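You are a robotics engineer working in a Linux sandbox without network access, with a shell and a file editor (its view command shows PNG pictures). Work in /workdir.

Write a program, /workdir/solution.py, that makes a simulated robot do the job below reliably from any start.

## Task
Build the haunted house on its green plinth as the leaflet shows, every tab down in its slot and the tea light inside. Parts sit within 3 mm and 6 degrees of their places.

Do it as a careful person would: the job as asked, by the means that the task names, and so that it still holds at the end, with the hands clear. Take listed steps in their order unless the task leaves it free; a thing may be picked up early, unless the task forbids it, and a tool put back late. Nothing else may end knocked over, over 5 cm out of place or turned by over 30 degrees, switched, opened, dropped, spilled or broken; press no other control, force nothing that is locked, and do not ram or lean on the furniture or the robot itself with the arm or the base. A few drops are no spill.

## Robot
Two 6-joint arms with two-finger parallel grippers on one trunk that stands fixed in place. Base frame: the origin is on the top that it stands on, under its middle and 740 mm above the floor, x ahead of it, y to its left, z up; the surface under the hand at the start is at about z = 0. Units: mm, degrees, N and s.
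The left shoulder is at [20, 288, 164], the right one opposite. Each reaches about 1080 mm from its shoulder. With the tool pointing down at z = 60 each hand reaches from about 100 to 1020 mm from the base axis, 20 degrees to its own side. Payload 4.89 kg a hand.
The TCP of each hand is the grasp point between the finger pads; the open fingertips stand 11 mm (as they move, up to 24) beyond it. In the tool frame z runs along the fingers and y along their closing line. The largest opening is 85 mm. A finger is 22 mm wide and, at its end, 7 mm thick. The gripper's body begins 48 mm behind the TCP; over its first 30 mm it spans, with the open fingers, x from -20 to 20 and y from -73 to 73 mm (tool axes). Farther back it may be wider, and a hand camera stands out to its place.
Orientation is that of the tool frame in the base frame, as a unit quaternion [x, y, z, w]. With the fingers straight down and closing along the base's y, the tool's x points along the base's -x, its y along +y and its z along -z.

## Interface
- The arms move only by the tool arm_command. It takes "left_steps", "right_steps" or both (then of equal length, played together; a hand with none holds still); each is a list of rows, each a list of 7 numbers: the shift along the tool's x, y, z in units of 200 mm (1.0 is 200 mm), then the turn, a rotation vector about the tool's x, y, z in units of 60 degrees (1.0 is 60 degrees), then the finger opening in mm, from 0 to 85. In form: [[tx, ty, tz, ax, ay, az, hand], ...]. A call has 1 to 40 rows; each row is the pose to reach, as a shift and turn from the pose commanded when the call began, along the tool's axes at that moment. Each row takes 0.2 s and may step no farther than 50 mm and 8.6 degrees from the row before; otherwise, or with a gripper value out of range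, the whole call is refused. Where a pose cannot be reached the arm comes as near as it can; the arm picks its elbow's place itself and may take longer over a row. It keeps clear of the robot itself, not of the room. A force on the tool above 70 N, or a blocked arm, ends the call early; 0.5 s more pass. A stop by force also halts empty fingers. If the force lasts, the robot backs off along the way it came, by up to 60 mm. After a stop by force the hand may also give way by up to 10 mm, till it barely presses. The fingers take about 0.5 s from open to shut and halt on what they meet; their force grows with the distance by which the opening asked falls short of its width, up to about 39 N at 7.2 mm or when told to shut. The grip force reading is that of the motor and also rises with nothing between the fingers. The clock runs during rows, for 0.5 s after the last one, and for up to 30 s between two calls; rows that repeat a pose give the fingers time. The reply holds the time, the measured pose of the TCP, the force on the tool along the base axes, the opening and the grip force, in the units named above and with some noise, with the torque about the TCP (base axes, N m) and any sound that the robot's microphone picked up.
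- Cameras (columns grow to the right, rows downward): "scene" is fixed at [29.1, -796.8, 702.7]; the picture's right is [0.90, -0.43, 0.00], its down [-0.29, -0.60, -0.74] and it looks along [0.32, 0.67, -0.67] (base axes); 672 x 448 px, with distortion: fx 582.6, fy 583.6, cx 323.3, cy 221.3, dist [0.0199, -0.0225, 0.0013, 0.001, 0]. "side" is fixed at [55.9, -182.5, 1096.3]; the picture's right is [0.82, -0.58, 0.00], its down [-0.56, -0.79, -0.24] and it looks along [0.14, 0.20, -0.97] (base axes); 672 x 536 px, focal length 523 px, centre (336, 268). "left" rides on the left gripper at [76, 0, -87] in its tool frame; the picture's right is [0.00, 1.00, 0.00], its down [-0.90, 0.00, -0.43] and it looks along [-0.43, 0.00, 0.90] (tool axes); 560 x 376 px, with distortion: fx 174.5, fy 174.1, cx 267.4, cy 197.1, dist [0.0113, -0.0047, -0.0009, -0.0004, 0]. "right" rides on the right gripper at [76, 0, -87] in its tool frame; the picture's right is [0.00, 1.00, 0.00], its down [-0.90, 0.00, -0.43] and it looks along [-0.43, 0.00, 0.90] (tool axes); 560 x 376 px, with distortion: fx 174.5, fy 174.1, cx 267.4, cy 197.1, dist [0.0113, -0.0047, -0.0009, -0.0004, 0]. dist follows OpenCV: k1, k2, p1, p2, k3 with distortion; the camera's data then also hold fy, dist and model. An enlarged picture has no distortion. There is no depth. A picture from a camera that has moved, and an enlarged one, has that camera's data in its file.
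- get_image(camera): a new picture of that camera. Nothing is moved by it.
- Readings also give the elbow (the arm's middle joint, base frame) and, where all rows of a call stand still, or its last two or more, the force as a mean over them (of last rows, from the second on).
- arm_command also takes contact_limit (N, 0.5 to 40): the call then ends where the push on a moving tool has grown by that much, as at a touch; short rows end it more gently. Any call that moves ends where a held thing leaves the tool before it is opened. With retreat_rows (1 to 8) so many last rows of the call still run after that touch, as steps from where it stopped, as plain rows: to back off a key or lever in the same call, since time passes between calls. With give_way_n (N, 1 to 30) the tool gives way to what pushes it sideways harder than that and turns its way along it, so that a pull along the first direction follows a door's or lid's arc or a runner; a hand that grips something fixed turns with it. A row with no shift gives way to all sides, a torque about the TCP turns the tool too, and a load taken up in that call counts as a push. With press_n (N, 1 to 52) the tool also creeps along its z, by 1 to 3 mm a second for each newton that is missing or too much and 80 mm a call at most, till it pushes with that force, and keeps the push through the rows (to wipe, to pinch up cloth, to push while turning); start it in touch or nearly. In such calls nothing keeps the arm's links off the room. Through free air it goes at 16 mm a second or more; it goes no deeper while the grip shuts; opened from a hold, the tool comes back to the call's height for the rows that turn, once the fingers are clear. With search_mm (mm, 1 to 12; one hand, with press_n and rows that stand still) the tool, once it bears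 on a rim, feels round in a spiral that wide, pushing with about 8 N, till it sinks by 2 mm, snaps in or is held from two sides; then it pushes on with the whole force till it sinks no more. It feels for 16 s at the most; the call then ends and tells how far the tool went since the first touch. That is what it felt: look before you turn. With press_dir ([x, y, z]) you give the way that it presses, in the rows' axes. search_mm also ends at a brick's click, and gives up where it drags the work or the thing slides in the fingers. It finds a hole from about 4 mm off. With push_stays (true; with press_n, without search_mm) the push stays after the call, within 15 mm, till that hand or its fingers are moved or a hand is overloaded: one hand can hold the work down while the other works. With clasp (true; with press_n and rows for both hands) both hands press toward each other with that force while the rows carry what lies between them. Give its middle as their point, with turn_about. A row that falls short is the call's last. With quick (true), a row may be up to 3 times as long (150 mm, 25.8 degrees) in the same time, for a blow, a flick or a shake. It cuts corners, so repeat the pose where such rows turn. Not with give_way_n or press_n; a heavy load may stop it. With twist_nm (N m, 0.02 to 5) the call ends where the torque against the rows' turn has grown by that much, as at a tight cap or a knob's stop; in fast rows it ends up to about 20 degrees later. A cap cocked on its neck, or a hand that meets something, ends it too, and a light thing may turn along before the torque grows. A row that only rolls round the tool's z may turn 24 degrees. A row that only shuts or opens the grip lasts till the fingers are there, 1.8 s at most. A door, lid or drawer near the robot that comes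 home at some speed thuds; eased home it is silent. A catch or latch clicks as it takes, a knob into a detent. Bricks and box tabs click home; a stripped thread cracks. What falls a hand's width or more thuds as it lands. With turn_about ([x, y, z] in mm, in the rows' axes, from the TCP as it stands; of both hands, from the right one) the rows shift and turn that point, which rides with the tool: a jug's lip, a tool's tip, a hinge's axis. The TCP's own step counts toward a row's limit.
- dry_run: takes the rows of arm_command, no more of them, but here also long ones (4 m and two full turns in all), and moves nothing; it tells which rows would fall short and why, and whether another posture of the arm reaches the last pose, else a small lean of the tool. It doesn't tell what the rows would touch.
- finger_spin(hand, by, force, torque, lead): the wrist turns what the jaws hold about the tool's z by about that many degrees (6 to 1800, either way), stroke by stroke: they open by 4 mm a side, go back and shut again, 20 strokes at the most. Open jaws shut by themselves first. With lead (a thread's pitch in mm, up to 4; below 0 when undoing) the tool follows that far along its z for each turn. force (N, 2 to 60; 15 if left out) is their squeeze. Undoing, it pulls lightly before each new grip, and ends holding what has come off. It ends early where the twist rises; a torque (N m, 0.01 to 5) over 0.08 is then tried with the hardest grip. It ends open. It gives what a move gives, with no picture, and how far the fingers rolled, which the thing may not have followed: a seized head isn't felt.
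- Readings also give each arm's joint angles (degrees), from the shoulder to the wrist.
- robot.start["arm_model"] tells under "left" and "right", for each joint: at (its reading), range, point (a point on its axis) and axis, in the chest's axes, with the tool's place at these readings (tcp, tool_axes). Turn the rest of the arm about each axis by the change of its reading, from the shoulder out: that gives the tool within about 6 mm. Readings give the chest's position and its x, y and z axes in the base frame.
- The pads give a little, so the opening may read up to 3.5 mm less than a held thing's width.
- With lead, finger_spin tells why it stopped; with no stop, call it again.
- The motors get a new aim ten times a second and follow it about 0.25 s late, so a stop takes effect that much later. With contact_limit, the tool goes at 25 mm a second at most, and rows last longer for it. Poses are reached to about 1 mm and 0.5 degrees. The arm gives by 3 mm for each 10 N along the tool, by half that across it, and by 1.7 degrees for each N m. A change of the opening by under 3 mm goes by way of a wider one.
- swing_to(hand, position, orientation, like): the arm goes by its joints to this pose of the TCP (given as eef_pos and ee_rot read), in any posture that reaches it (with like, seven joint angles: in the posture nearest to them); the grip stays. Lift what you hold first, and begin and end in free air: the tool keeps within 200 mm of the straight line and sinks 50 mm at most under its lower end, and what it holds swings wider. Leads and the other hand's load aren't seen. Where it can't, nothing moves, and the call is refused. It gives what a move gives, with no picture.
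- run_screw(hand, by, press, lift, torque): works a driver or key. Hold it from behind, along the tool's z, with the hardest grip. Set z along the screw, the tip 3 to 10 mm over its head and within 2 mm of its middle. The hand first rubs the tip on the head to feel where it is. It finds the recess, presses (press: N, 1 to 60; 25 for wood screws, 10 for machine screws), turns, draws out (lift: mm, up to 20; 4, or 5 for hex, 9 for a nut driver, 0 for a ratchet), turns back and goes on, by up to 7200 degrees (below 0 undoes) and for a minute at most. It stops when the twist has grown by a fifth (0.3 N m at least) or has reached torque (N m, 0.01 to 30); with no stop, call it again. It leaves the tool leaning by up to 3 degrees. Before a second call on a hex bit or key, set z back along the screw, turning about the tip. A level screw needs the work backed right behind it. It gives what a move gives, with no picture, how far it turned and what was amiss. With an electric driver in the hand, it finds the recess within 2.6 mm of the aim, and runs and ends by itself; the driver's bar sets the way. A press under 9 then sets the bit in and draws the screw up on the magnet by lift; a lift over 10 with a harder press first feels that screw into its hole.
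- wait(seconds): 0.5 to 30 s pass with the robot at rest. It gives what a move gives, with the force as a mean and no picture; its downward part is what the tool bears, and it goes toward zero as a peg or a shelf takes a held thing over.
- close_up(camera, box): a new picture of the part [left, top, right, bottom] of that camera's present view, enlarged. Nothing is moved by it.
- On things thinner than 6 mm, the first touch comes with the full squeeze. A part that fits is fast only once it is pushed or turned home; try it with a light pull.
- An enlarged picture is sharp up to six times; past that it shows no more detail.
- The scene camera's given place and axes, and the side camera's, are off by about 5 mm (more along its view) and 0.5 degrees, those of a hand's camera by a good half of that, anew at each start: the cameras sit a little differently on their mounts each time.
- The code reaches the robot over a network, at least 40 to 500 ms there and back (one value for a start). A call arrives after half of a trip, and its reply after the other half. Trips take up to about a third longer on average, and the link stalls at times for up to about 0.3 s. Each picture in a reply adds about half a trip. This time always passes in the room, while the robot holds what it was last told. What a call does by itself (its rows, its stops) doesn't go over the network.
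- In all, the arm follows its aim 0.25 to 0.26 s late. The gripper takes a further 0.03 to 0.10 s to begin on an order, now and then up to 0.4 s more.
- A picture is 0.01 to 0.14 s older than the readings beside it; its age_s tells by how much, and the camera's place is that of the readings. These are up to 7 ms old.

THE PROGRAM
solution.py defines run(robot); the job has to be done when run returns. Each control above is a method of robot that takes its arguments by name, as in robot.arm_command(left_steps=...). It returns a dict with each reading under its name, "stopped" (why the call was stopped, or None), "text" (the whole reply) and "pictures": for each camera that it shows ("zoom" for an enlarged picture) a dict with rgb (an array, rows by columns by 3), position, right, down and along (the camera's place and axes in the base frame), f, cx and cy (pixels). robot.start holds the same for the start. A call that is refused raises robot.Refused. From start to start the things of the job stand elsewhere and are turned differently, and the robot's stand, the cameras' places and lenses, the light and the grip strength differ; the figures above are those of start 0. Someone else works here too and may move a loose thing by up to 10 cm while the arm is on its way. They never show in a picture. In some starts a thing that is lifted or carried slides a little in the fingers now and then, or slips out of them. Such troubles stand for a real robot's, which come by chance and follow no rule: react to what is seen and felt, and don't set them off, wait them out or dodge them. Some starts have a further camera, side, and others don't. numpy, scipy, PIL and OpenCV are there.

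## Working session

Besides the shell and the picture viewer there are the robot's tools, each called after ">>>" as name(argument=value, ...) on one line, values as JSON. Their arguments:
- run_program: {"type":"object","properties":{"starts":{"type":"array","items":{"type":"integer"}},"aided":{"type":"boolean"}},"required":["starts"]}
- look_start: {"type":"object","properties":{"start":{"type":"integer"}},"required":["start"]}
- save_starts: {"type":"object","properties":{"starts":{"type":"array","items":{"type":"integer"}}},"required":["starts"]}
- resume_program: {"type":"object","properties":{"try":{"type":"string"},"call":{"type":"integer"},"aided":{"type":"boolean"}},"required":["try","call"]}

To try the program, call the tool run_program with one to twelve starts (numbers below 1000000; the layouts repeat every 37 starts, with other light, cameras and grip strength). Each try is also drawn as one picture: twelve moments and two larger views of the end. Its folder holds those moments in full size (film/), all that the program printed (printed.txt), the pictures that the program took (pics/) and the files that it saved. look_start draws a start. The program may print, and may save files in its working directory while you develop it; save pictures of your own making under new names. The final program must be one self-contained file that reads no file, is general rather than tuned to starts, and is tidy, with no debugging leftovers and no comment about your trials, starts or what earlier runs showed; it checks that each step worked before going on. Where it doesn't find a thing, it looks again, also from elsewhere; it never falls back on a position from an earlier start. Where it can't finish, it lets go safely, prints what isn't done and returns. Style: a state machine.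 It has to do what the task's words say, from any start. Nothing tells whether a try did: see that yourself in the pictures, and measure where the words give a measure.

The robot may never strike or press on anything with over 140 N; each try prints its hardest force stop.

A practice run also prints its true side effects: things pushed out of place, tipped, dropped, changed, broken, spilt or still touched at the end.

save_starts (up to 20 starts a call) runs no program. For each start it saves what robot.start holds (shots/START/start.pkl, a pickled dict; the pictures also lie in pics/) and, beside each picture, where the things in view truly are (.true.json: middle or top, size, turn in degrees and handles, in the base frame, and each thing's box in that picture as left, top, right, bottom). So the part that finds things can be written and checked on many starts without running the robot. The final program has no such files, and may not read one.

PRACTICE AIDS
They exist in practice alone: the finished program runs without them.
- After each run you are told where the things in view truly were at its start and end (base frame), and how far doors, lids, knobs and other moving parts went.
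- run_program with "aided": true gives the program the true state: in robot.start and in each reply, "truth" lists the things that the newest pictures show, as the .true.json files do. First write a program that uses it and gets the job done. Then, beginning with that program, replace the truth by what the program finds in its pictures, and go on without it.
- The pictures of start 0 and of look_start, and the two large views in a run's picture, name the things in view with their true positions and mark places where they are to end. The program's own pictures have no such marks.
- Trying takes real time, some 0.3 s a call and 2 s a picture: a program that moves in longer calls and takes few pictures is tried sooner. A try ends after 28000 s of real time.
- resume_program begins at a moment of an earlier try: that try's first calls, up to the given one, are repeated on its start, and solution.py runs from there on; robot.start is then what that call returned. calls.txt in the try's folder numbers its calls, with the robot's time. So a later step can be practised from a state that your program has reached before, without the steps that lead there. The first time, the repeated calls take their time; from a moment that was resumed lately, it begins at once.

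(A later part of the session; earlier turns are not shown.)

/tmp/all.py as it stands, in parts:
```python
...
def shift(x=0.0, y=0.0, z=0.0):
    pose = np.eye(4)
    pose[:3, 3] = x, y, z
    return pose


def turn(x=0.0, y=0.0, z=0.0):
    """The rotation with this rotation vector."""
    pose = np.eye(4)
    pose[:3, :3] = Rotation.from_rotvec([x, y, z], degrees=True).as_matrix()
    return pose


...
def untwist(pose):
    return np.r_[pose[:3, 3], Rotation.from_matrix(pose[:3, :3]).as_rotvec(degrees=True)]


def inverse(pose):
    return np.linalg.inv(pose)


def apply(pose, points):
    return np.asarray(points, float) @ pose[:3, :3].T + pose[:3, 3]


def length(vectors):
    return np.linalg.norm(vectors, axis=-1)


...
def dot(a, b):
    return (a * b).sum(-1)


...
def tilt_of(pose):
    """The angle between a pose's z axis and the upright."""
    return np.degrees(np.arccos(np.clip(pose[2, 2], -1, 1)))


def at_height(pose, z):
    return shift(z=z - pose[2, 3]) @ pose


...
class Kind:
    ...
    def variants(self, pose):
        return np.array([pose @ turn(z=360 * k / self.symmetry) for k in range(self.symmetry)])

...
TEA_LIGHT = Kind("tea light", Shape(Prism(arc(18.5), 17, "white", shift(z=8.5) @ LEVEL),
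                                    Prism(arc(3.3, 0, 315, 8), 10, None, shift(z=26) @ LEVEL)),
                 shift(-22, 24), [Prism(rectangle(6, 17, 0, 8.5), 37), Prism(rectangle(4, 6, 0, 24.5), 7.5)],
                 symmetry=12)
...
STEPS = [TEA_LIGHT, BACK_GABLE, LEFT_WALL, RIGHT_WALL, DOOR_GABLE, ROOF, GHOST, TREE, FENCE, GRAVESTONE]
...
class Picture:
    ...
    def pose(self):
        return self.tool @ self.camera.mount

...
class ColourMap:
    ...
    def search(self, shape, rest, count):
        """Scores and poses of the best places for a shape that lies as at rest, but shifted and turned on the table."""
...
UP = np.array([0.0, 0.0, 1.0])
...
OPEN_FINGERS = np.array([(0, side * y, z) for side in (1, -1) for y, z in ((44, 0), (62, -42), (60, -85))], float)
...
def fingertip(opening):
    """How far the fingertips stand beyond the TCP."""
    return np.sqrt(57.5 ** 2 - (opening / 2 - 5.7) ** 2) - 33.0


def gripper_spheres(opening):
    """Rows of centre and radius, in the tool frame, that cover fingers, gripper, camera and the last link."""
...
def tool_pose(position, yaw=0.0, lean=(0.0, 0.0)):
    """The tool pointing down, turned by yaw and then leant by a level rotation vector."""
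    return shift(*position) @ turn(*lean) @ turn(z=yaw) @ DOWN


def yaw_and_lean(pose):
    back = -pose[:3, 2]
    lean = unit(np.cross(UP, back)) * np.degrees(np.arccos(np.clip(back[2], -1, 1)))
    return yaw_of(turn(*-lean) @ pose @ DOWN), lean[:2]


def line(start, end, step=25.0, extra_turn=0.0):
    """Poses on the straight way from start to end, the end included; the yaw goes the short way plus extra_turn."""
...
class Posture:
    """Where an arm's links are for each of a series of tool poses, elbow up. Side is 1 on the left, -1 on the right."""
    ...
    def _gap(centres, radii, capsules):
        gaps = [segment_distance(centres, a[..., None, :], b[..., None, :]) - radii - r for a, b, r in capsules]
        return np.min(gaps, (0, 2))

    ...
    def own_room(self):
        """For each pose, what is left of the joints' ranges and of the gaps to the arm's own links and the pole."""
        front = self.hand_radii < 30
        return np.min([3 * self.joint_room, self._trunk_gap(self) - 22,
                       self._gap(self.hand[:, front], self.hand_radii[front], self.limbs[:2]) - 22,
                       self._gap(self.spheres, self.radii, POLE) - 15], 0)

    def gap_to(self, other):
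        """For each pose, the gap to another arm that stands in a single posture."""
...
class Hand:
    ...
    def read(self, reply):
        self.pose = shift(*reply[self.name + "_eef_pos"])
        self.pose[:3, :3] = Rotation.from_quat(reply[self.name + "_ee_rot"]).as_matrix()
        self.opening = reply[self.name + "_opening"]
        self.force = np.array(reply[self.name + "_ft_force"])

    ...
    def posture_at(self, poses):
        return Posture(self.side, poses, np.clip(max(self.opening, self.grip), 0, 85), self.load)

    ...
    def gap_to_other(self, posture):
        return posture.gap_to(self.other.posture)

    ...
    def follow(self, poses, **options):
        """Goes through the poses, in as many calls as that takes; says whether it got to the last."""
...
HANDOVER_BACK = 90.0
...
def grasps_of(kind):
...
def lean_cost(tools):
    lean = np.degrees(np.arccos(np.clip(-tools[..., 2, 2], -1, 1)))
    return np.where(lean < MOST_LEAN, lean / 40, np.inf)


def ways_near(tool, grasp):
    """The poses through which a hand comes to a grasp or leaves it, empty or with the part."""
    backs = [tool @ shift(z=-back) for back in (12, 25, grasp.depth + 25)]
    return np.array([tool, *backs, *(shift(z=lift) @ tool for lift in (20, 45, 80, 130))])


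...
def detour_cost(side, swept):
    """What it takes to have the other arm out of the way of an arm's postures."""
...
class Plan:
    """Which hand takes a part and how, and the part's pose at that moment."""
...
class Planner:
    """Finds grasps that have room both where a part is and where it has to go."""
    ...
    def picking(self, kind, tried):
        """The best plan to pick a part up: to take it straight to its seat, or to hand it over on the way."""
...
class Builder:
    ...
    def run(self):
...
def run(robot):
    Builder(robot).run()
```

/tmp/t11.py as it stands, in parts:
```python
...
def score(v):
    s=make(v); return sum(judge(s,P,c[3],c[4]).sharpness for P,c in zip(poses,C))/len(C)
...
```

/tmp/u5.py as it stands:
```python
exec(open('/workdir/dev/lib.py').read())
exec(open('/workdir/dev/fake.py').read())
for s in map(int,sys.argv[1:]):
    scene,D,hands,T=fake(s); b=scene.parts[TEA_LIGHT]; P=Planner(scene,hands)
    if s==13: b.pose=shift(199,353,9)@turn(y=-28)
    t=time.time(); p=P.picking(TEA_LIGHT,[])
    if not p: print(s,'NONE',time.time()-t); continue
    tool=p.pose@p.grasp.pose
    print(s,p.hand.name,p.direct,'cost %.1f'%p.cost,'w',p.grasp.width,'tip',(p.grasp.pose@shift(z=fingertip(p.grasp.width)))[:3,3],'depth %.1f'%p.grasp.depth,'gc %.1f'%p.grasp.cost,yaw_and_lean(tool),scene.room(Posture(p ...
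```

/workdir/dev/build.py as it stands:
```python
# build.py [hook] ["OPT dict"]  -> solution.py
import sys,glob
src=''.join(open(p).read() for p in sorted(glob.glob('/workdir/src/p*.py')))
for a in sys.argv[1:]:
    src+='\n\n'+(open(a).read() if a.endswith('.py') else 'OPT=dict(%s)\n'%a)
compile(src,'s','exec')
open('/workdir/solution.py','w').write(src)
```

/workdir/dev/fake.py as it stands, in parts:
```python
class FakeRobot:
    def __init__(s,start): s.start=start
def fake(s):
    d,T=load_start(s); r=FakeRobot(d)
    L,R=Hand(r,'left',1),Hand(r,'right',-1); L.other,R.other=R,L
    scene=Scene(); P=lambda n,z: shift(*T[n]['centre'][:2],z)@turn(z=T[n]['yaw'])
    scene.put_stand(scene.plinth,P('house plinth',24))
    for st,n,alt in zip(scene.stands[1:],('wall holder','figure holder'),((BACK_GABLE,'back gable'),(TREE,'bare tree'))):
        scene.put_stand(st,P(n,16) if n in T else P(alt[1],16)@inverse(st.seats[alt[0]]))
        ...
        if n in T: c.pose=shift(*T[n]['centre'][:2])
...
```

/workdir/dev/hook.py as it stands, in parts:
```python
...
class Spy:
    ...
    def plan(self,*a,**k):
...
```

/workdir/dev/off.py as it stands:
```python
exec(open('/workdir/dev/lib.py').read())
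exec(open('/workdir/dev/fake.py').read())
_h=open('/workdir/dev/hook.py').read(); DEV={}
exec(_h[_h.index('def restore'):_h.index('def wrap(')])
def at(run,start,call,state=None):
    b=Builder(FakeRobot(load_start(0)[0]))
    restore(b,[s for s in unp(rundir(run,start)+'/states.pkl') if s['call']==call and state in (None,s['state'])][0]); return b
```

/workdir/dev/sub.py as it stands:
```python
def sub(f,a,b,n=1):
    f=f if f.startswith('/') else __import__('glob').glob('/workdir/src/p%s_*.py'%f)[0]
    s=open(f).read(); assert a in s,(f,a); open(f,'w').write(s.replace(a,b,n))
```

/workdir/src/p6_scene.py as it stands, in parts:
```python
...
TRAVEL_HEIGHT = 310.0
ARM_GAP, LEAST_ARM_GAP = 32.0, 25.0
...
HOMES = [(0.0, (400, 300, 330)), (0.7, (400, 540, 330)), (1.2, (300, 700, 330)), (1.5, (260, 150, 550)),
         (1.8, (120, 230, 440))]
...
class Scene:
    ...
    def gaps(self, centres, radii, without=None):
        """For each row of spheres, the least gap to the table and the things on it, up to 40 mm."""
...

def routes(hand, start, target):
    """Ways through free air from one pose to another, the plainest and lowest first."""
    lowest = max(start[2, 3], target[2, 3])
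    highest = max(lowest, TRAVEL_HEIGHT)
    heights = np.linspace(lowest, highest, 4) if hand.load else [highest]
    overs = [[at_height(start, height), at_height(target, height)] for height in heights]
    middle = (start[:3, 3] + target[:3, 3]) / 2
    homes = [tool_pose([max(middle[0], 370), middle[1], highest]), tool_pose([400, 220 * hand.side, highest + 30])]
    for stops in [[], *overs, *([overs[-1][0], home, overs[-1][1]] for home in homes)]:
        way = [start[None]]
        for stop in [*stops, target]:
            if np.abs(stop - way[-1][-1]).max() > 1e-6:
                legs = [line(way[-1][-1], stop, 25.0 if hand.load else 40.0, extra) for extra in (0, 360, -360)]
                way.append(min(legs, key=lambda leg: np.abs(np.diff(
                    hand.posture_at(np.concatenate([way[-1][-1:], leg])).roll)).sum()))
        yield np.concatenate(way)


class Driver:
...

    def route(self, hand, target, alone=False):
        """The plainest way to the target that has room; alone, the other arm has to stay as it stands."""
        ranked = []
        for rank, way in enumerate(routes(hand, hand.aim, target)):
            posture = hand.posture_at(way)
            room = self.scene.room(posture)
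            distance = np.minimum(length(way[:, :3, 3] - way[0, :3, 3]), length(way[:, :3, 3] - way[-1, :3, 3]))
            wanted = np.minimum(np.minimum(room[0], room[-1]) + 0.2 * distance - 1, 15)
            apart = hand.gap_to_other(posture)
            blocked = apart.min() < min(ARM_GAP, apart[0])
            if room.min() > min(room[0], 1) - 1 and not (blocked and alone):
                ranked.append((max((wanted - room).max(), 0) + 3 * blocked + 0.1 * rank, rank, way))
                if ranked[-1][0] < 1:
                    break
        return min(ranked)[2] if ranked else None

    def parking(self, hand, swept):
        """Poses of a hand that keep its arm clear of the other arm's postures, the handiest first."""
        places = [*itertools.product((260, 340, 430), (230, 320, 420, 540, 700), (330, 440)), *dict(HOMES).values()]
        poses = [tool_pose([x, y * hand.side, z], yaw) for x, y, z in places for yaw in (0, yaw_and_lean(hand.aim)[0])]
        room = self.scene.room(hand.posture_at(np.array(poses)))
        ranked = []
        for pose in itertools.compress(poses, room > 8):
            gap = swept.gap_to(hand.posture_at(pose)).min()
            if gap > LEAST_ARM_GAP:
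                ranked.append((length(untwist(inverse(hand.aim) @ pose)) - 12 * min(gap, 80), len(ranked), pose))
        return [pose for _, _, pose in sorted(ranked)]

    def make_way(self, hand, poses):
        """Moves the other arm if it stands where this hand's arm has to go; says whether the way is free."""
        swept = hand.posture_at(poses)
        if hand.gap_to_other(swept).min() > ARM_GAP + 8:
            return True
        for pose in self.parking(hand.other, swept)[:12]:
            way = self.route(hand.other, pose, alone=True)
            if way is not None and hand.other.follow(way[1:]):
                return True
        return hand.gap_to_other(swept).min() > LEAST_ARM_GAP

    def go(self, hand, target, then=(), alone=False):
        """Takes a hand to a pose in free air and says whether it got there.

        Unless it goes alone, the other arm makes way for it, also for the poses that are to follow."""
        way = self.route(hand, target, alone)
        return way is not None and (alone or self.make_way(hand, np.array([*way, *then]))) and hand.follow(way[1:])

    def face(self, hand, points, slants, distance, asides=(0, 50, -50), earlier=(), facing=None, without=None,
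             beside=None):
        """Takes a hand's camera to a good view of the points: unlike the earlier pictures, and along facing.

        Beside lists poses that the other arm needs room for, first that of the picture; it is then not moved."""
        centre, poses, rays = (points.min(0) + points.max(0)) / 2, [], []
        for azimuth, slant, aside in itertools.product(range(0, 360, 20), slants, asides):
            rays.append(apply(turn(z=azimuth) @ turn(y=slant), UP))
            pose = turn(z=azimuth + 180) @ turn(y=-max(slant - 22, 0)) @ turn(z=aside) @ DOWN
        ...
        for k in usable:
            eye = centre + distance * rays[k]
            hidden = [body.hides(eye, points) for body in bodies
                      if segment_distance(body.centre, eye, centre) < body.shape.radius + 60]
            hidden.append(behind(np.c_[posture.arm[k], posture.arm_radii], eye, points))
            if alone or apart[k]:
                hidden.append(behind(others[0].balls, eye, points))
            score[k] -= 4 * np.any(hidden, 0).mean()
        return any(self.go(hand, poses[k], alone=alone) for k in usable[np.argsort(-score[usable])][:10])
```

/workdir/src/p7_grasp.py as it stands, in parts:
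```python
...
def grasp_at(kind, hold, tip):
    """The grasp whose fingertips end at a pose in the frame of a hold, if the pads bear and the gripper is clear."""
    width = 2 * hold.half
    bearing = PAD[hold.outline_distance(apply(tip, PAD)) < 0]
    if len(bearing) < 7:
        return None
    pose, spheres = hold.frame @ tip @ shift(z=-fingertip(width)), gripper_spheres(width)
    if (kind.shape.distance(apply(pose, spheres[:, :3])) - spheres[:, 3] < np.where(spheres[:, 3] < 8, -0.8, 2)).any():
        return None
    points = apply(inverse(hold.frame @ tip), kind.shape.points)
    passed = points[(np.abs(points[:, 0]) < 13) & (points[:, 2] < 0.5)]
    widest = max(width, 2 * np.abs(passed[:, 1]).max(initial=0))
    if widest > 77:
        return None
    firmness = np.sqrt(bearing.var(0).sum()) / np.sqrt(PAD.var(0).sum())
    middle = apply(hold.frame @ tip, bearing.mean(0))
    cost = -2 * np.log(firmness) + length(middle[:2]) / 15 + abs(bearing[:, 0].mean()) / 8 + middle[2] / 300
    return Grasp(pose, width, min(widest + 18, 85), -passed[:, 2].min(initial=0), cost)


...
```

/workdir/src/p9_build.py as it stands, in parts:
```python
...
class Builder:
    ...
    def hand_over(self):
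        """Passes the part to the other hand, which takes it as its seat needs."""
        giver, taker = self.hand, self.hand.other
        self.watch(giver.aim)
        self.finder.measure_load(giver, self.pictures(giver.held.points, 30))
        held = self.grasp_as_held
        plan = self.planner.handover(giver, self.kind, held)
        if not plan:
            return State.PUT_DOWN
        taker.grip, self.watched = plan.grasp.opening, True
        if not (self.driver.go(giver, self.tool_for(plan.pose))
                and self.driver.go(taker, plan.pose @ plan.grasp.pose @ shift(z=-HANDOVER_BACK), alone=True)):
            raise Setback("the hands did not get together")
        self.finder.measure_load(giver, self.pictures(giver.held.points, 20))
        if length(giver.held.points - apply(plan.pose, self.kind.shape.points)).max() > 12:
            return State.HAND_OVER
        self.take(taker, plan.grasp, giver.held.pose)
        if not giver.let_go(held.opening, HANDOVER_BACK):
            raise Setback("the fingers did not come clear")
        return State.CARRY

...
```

```bash
cd /workdir; cat > /tmp/e.py <<'E'
import sys; sys.path.insert(0,'/workdir/dev')
from sub import sub
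sub('6','''def routes(hand, start, target):
    """Ways through free air from one pose to another, the plainest and lowest first."""
    lowest = max(start[2, 3], target[2, 3])
    highest = max(lowest, TRAVEL_HEIGHT)
    heights = np.linspace(lowest, highest, 4) if hand.load else [highest]
    overs = [[at_height(start, height), at_height(target, height)] for height in heights]
    middle = (start[:3, 3] + target[:3, 3]) / 2
    homes = [tool_pose([max(middle[0], 370), middle[1], highest]), tool_pose([400, 220 * hand.side, highest + 30])]
    for stops in [[], *overs, *([overs[-1][0], home, overs[-1][1]] for home in homes)]:
        way = [start[None]]
        for stop in [*stops, target]:
            if np.abs(stop - way[-1][-1]).max() > 1e-6:
                legs = [line(way[-1][-1], stop, 25.0 if hand.load else 40.0, extra) for extra in (0, 360, -360)]
                way.append(min(legs, key=lambda leg: np.abs(np.diff(
                    hand.posture_at(np.concatenate([way[-1][-1:], leg])).roll)).sum()))
        yield np.concatenate(way)
''','''def usual_stops(hand, start, target):
    """Lists of poses to pass through from one pose to another, the plainest and lowest first."""
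    lowest = max(start[2, 3], target[2, 3])
    highest = max(lowest, TRAVEL_HEIGHT)
    heights = np.linspace(lowest, highest, 4) if hand.load else [highest]
    overs = [[at_height(start, height), at_height(target, height)] for height in heights]
    middle = (start[:3, 3] + target[:3, 3]) / 2
    homes = [tool_pose([max(middle[0], 370), middle[1], highest]), tool_pose([400, 220 * hand.side, highest + 30])]
    return [[], *overs, *([overs[-1][0], home, overs[-1][1]] for home in homes)]


def roundabout_stops(start, target):
    """Lists of poses for where the usual ways are barred."""
    random = np.random.default_rng(0)
    for _ in range(60):
        first, last = (shift(z=random.uniform(0, max(260 - pose[2, 3], 0))) @ pose for pose in (start, target))
        middle = (first, last)[random.integers(2)].copy()
        middle[:3, 3] = (first + last)[:3, 3] / 2 + random.normal(0, (70, 70, 40))
        yield [first, middle, last]


def way_through(hand, stops):
    """The poses from a hand's aim through the stops, turning the way round that keeps its wrist within range."""
    way = [hand.aim[None]]
    for stop in stops:
        if np.abs(stop - way[-1][-1]).max() > 1e-6:
            legs = [line(way[-1][-1], stop, 25.0 if hand.load else 40.0, extra) for extra in (0, 360, -360)]
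            way.append(min(legs, key=lambda leg: np.abs(np.diff(
                hand.posture_at(np.concatenate([way[-1][-1:], leg])).roll)).sum()))
    return np.concatenate(way)
''')
s=open('/workdir/src/p6_scene.py').read()
a=s.index('    def route(self'); b=s.index('    def parking(')
s=s[:a]+'''    def route(self, hand, target, past=None):
        """The plainest way to the target that has room, also beside a posture of the other arm if one is given."""
        usual, ranked = usual_stops(hand, hand.aim, target), []
        for rank, stops in enumerate([*usual, *roundabout_stops(hand.aim, target)]):
            if ranked and (min(ranked)[0] < 1 or rank >= len(usual) and min(ranked)[0] < rank / 4 + 4):
                break
            way = way_through(hand, [*stops, target])
            posture = hand.posture_at(way)
            room = self.scene.room(posture)
            distance = np.minimum(length(way[:, :3, 3] - way[0, :3, 3]), length(way[:, :3, 3] - way[-1, :3, 3]))
            wanted = np.minimum(np.minimum(room[0], room[-1]) + 0.2 * distance - 1, 15)
            apart = posture.gap_to(past or hand.other.posture)
            blocked = apart.min() < min(ARM_GAP, apart[0], max(apart[-1], LEAST_ARM_GAP))
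            if room.min() > min(room[0], 1) - 1 and not (blocked and past):
                ranked.append((max((wanted - room).max(), 0) + 3 * blocked + 0.1 * rank, rank, way))
        return min(ranked)[2] if ranked else None

'''+s[b:]
a=s.index('    def make_way('); b=s.index('    def face(')
s=s[:a]+'''    def make_way(self, hand, poses):
        """Moves the other arm if it stands where this hand's arm has to go; says whether the way is free."""
        swept = hand.posture_at(poses)
        return (hand.gap_to_other(swept).min() > ARM_GAP + 8
                or any(self.go_alone(hand.other, pose) for pose in self.parking(hand.other, swept)[:6])
                or hand.gap_to_other(swept).min() > LEAST_ARM_GAP)

    def go_alone(self, hand, target):
        """Takes a hand to a pose in free air while the other stays as it stands; says whether it got there."""
        way = self.route(hand, target, hand.other.posture)
        return way is not None and hand.follow(way[1:])

    def go(self, hand, target, then=()):
        """The same, but the other arm makes way, also for the poses that are to follow."""
        way = self.route(hand, target)
        if way is None:
            return False
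        if self.make_way(hand, np.array([*way, *then])):
            return hand.follow(way[1:])
        return self.make_way(hand, np.array([hand.aim, target, *then])) and self.go_alone(hand, target)

'''+s[b:]
open('/workdir/src/p6_scene.py','w').write(s)
sub('6','''        return any(self.go(hand, poses[k], alone=alone) for k in usable[np.argsort(-score[usable])][:10])''','''        go = self.go_alone if alone else self.go
        return any(go(hand, poses[k]) for k in usable[np.argsort(-score[usable])][:10])''')
sub('9','''self.driver.go(taker, plan.pose @ plan.grasp.pose @ shift(z=-HANDOVER_BACK), alone=True)''','''self.driver.go_alone(taker, plan.pose @ plan.grasp.pose @ shift(z=-HANDOVER_BACK))''')
sub('7','''    pose, spheres = hold.frame @ tip @ shift(z=-fingertip(width)), gripper_spheres(width)
''','''    pose, spheres = hold.frame @ tip @ shift(z=-fingertip(width)), gripper_spheres(width)
    ends = np.array(list(itertools.product(np.linspace(-11, 11, 9), (-width / 2 - 2, width / 2 + 2), [0])))
    if kind.shape.distance(apply(hold.frame @ tip, ends)).min() < 1.2:
        return None
''')
E
python3 /tmp/e.py
cat > /tmp/v7.py <<'E'
exec(open('/workdir/dev/off.py').read())
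b=at(19,34,67,'pick'); sc=b.scene; body=sc.parts[TEA_LIGHT]
G=[g for g in grasps_of(TEA_LIGHT)]; print(len(G),sum(g.width<10 for g in G))
res=[]
for g in G:
    tools=np.array([body.pose@turn(z=a) for a in range(0,360,15)])@g.pose
    if not np.isfinite(lean_cost(tools)).any(): continue
    for side in (1,-1):
        po=Posture(side,tools,g.opening); r=sc.gaps(po.spheres[:,po.moving],1.15*po.radii[po.moving],body); own=po.own_room()
        for k in np.flatnonzero((r>-3)&(own>-5)):
            p1=Posture(side,tools[k],g.opening)
            other=max(p1.gap_to(Posture(-side,tool_pose([x,-y*side,z]),85))[0] for c,(x,y,z) in HOMES)
            res.append((min(r[k]+2,own[k],other-25),side,g.width,g.opening,round(g.cost,1),round(r[k],1),round(own[k],1),round(other,1),round(yaw_and_lean(tools[k])[0]),-tools[k][:3,2].round(2),k))
res.sort(key=lambda r:-r[0])
for r in res[:14]: print(*r[1:])
E
python3 /tmp/v7.py
```

```text
1062 82
-1 7.5 25.5 4.7 1.2 25.9 31.1 -156 [0.25 0.1  0.96] 6
-1 7.5 25.5 4.7 1.2 25.9 31.1 -156 [0.25 0.1  0.96] 18
-1 7.5 25.5 4.5 0.9 25.7 30.9 -156 [0.25 0.1  0.96] 18
-1 7.5 25.5 4.5 0.9 25.7 30.9 -156 [0.25 0.1  0.96] 6
-1 7.5 25.5 4.7 -0.3 42.9 30.0 158 [ 0.25 -0.09  0.96] 15
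-1 7.5 25.5 4.7 -0.3 42.9 30.0 158 [ 0.25 -0.09  0.96] 3
-1 7.5 25.5 4.5 -0.6 42.5 29.7 158 [ 0.25 -0.09  0.96] 15
-1 7.5 25.5 4.5 -0.6 42.5 29.7 158 [ 0.25 -0.09  0.96] 3
-1 37.0 55.0 2.8 -0.9 24.4 30.2 -156 [0.25 0.1  0.96] 6
-1 37.0 55.0 2.8 -0.9 24.4 30.2 -156 [0.25 0.1  0.96] 18
-1 37.0 55.0 2.6 -1.5 23.8 28.9 -156 [0.25 0.1  0.96] 6
-1 37.0 55.0 2.6 -1.5 23.8 28.9 -156 [0.25 0.1  0.96] 18
-1 37.0 55.0 3.1 -1.6 24.7 31.0 -156 [0.25 0.1  0.96] 18
-1 37.0 55.0 3.1 -1.6 24.7 31.0 -156 [0.25 0.1  0.96] 6
```

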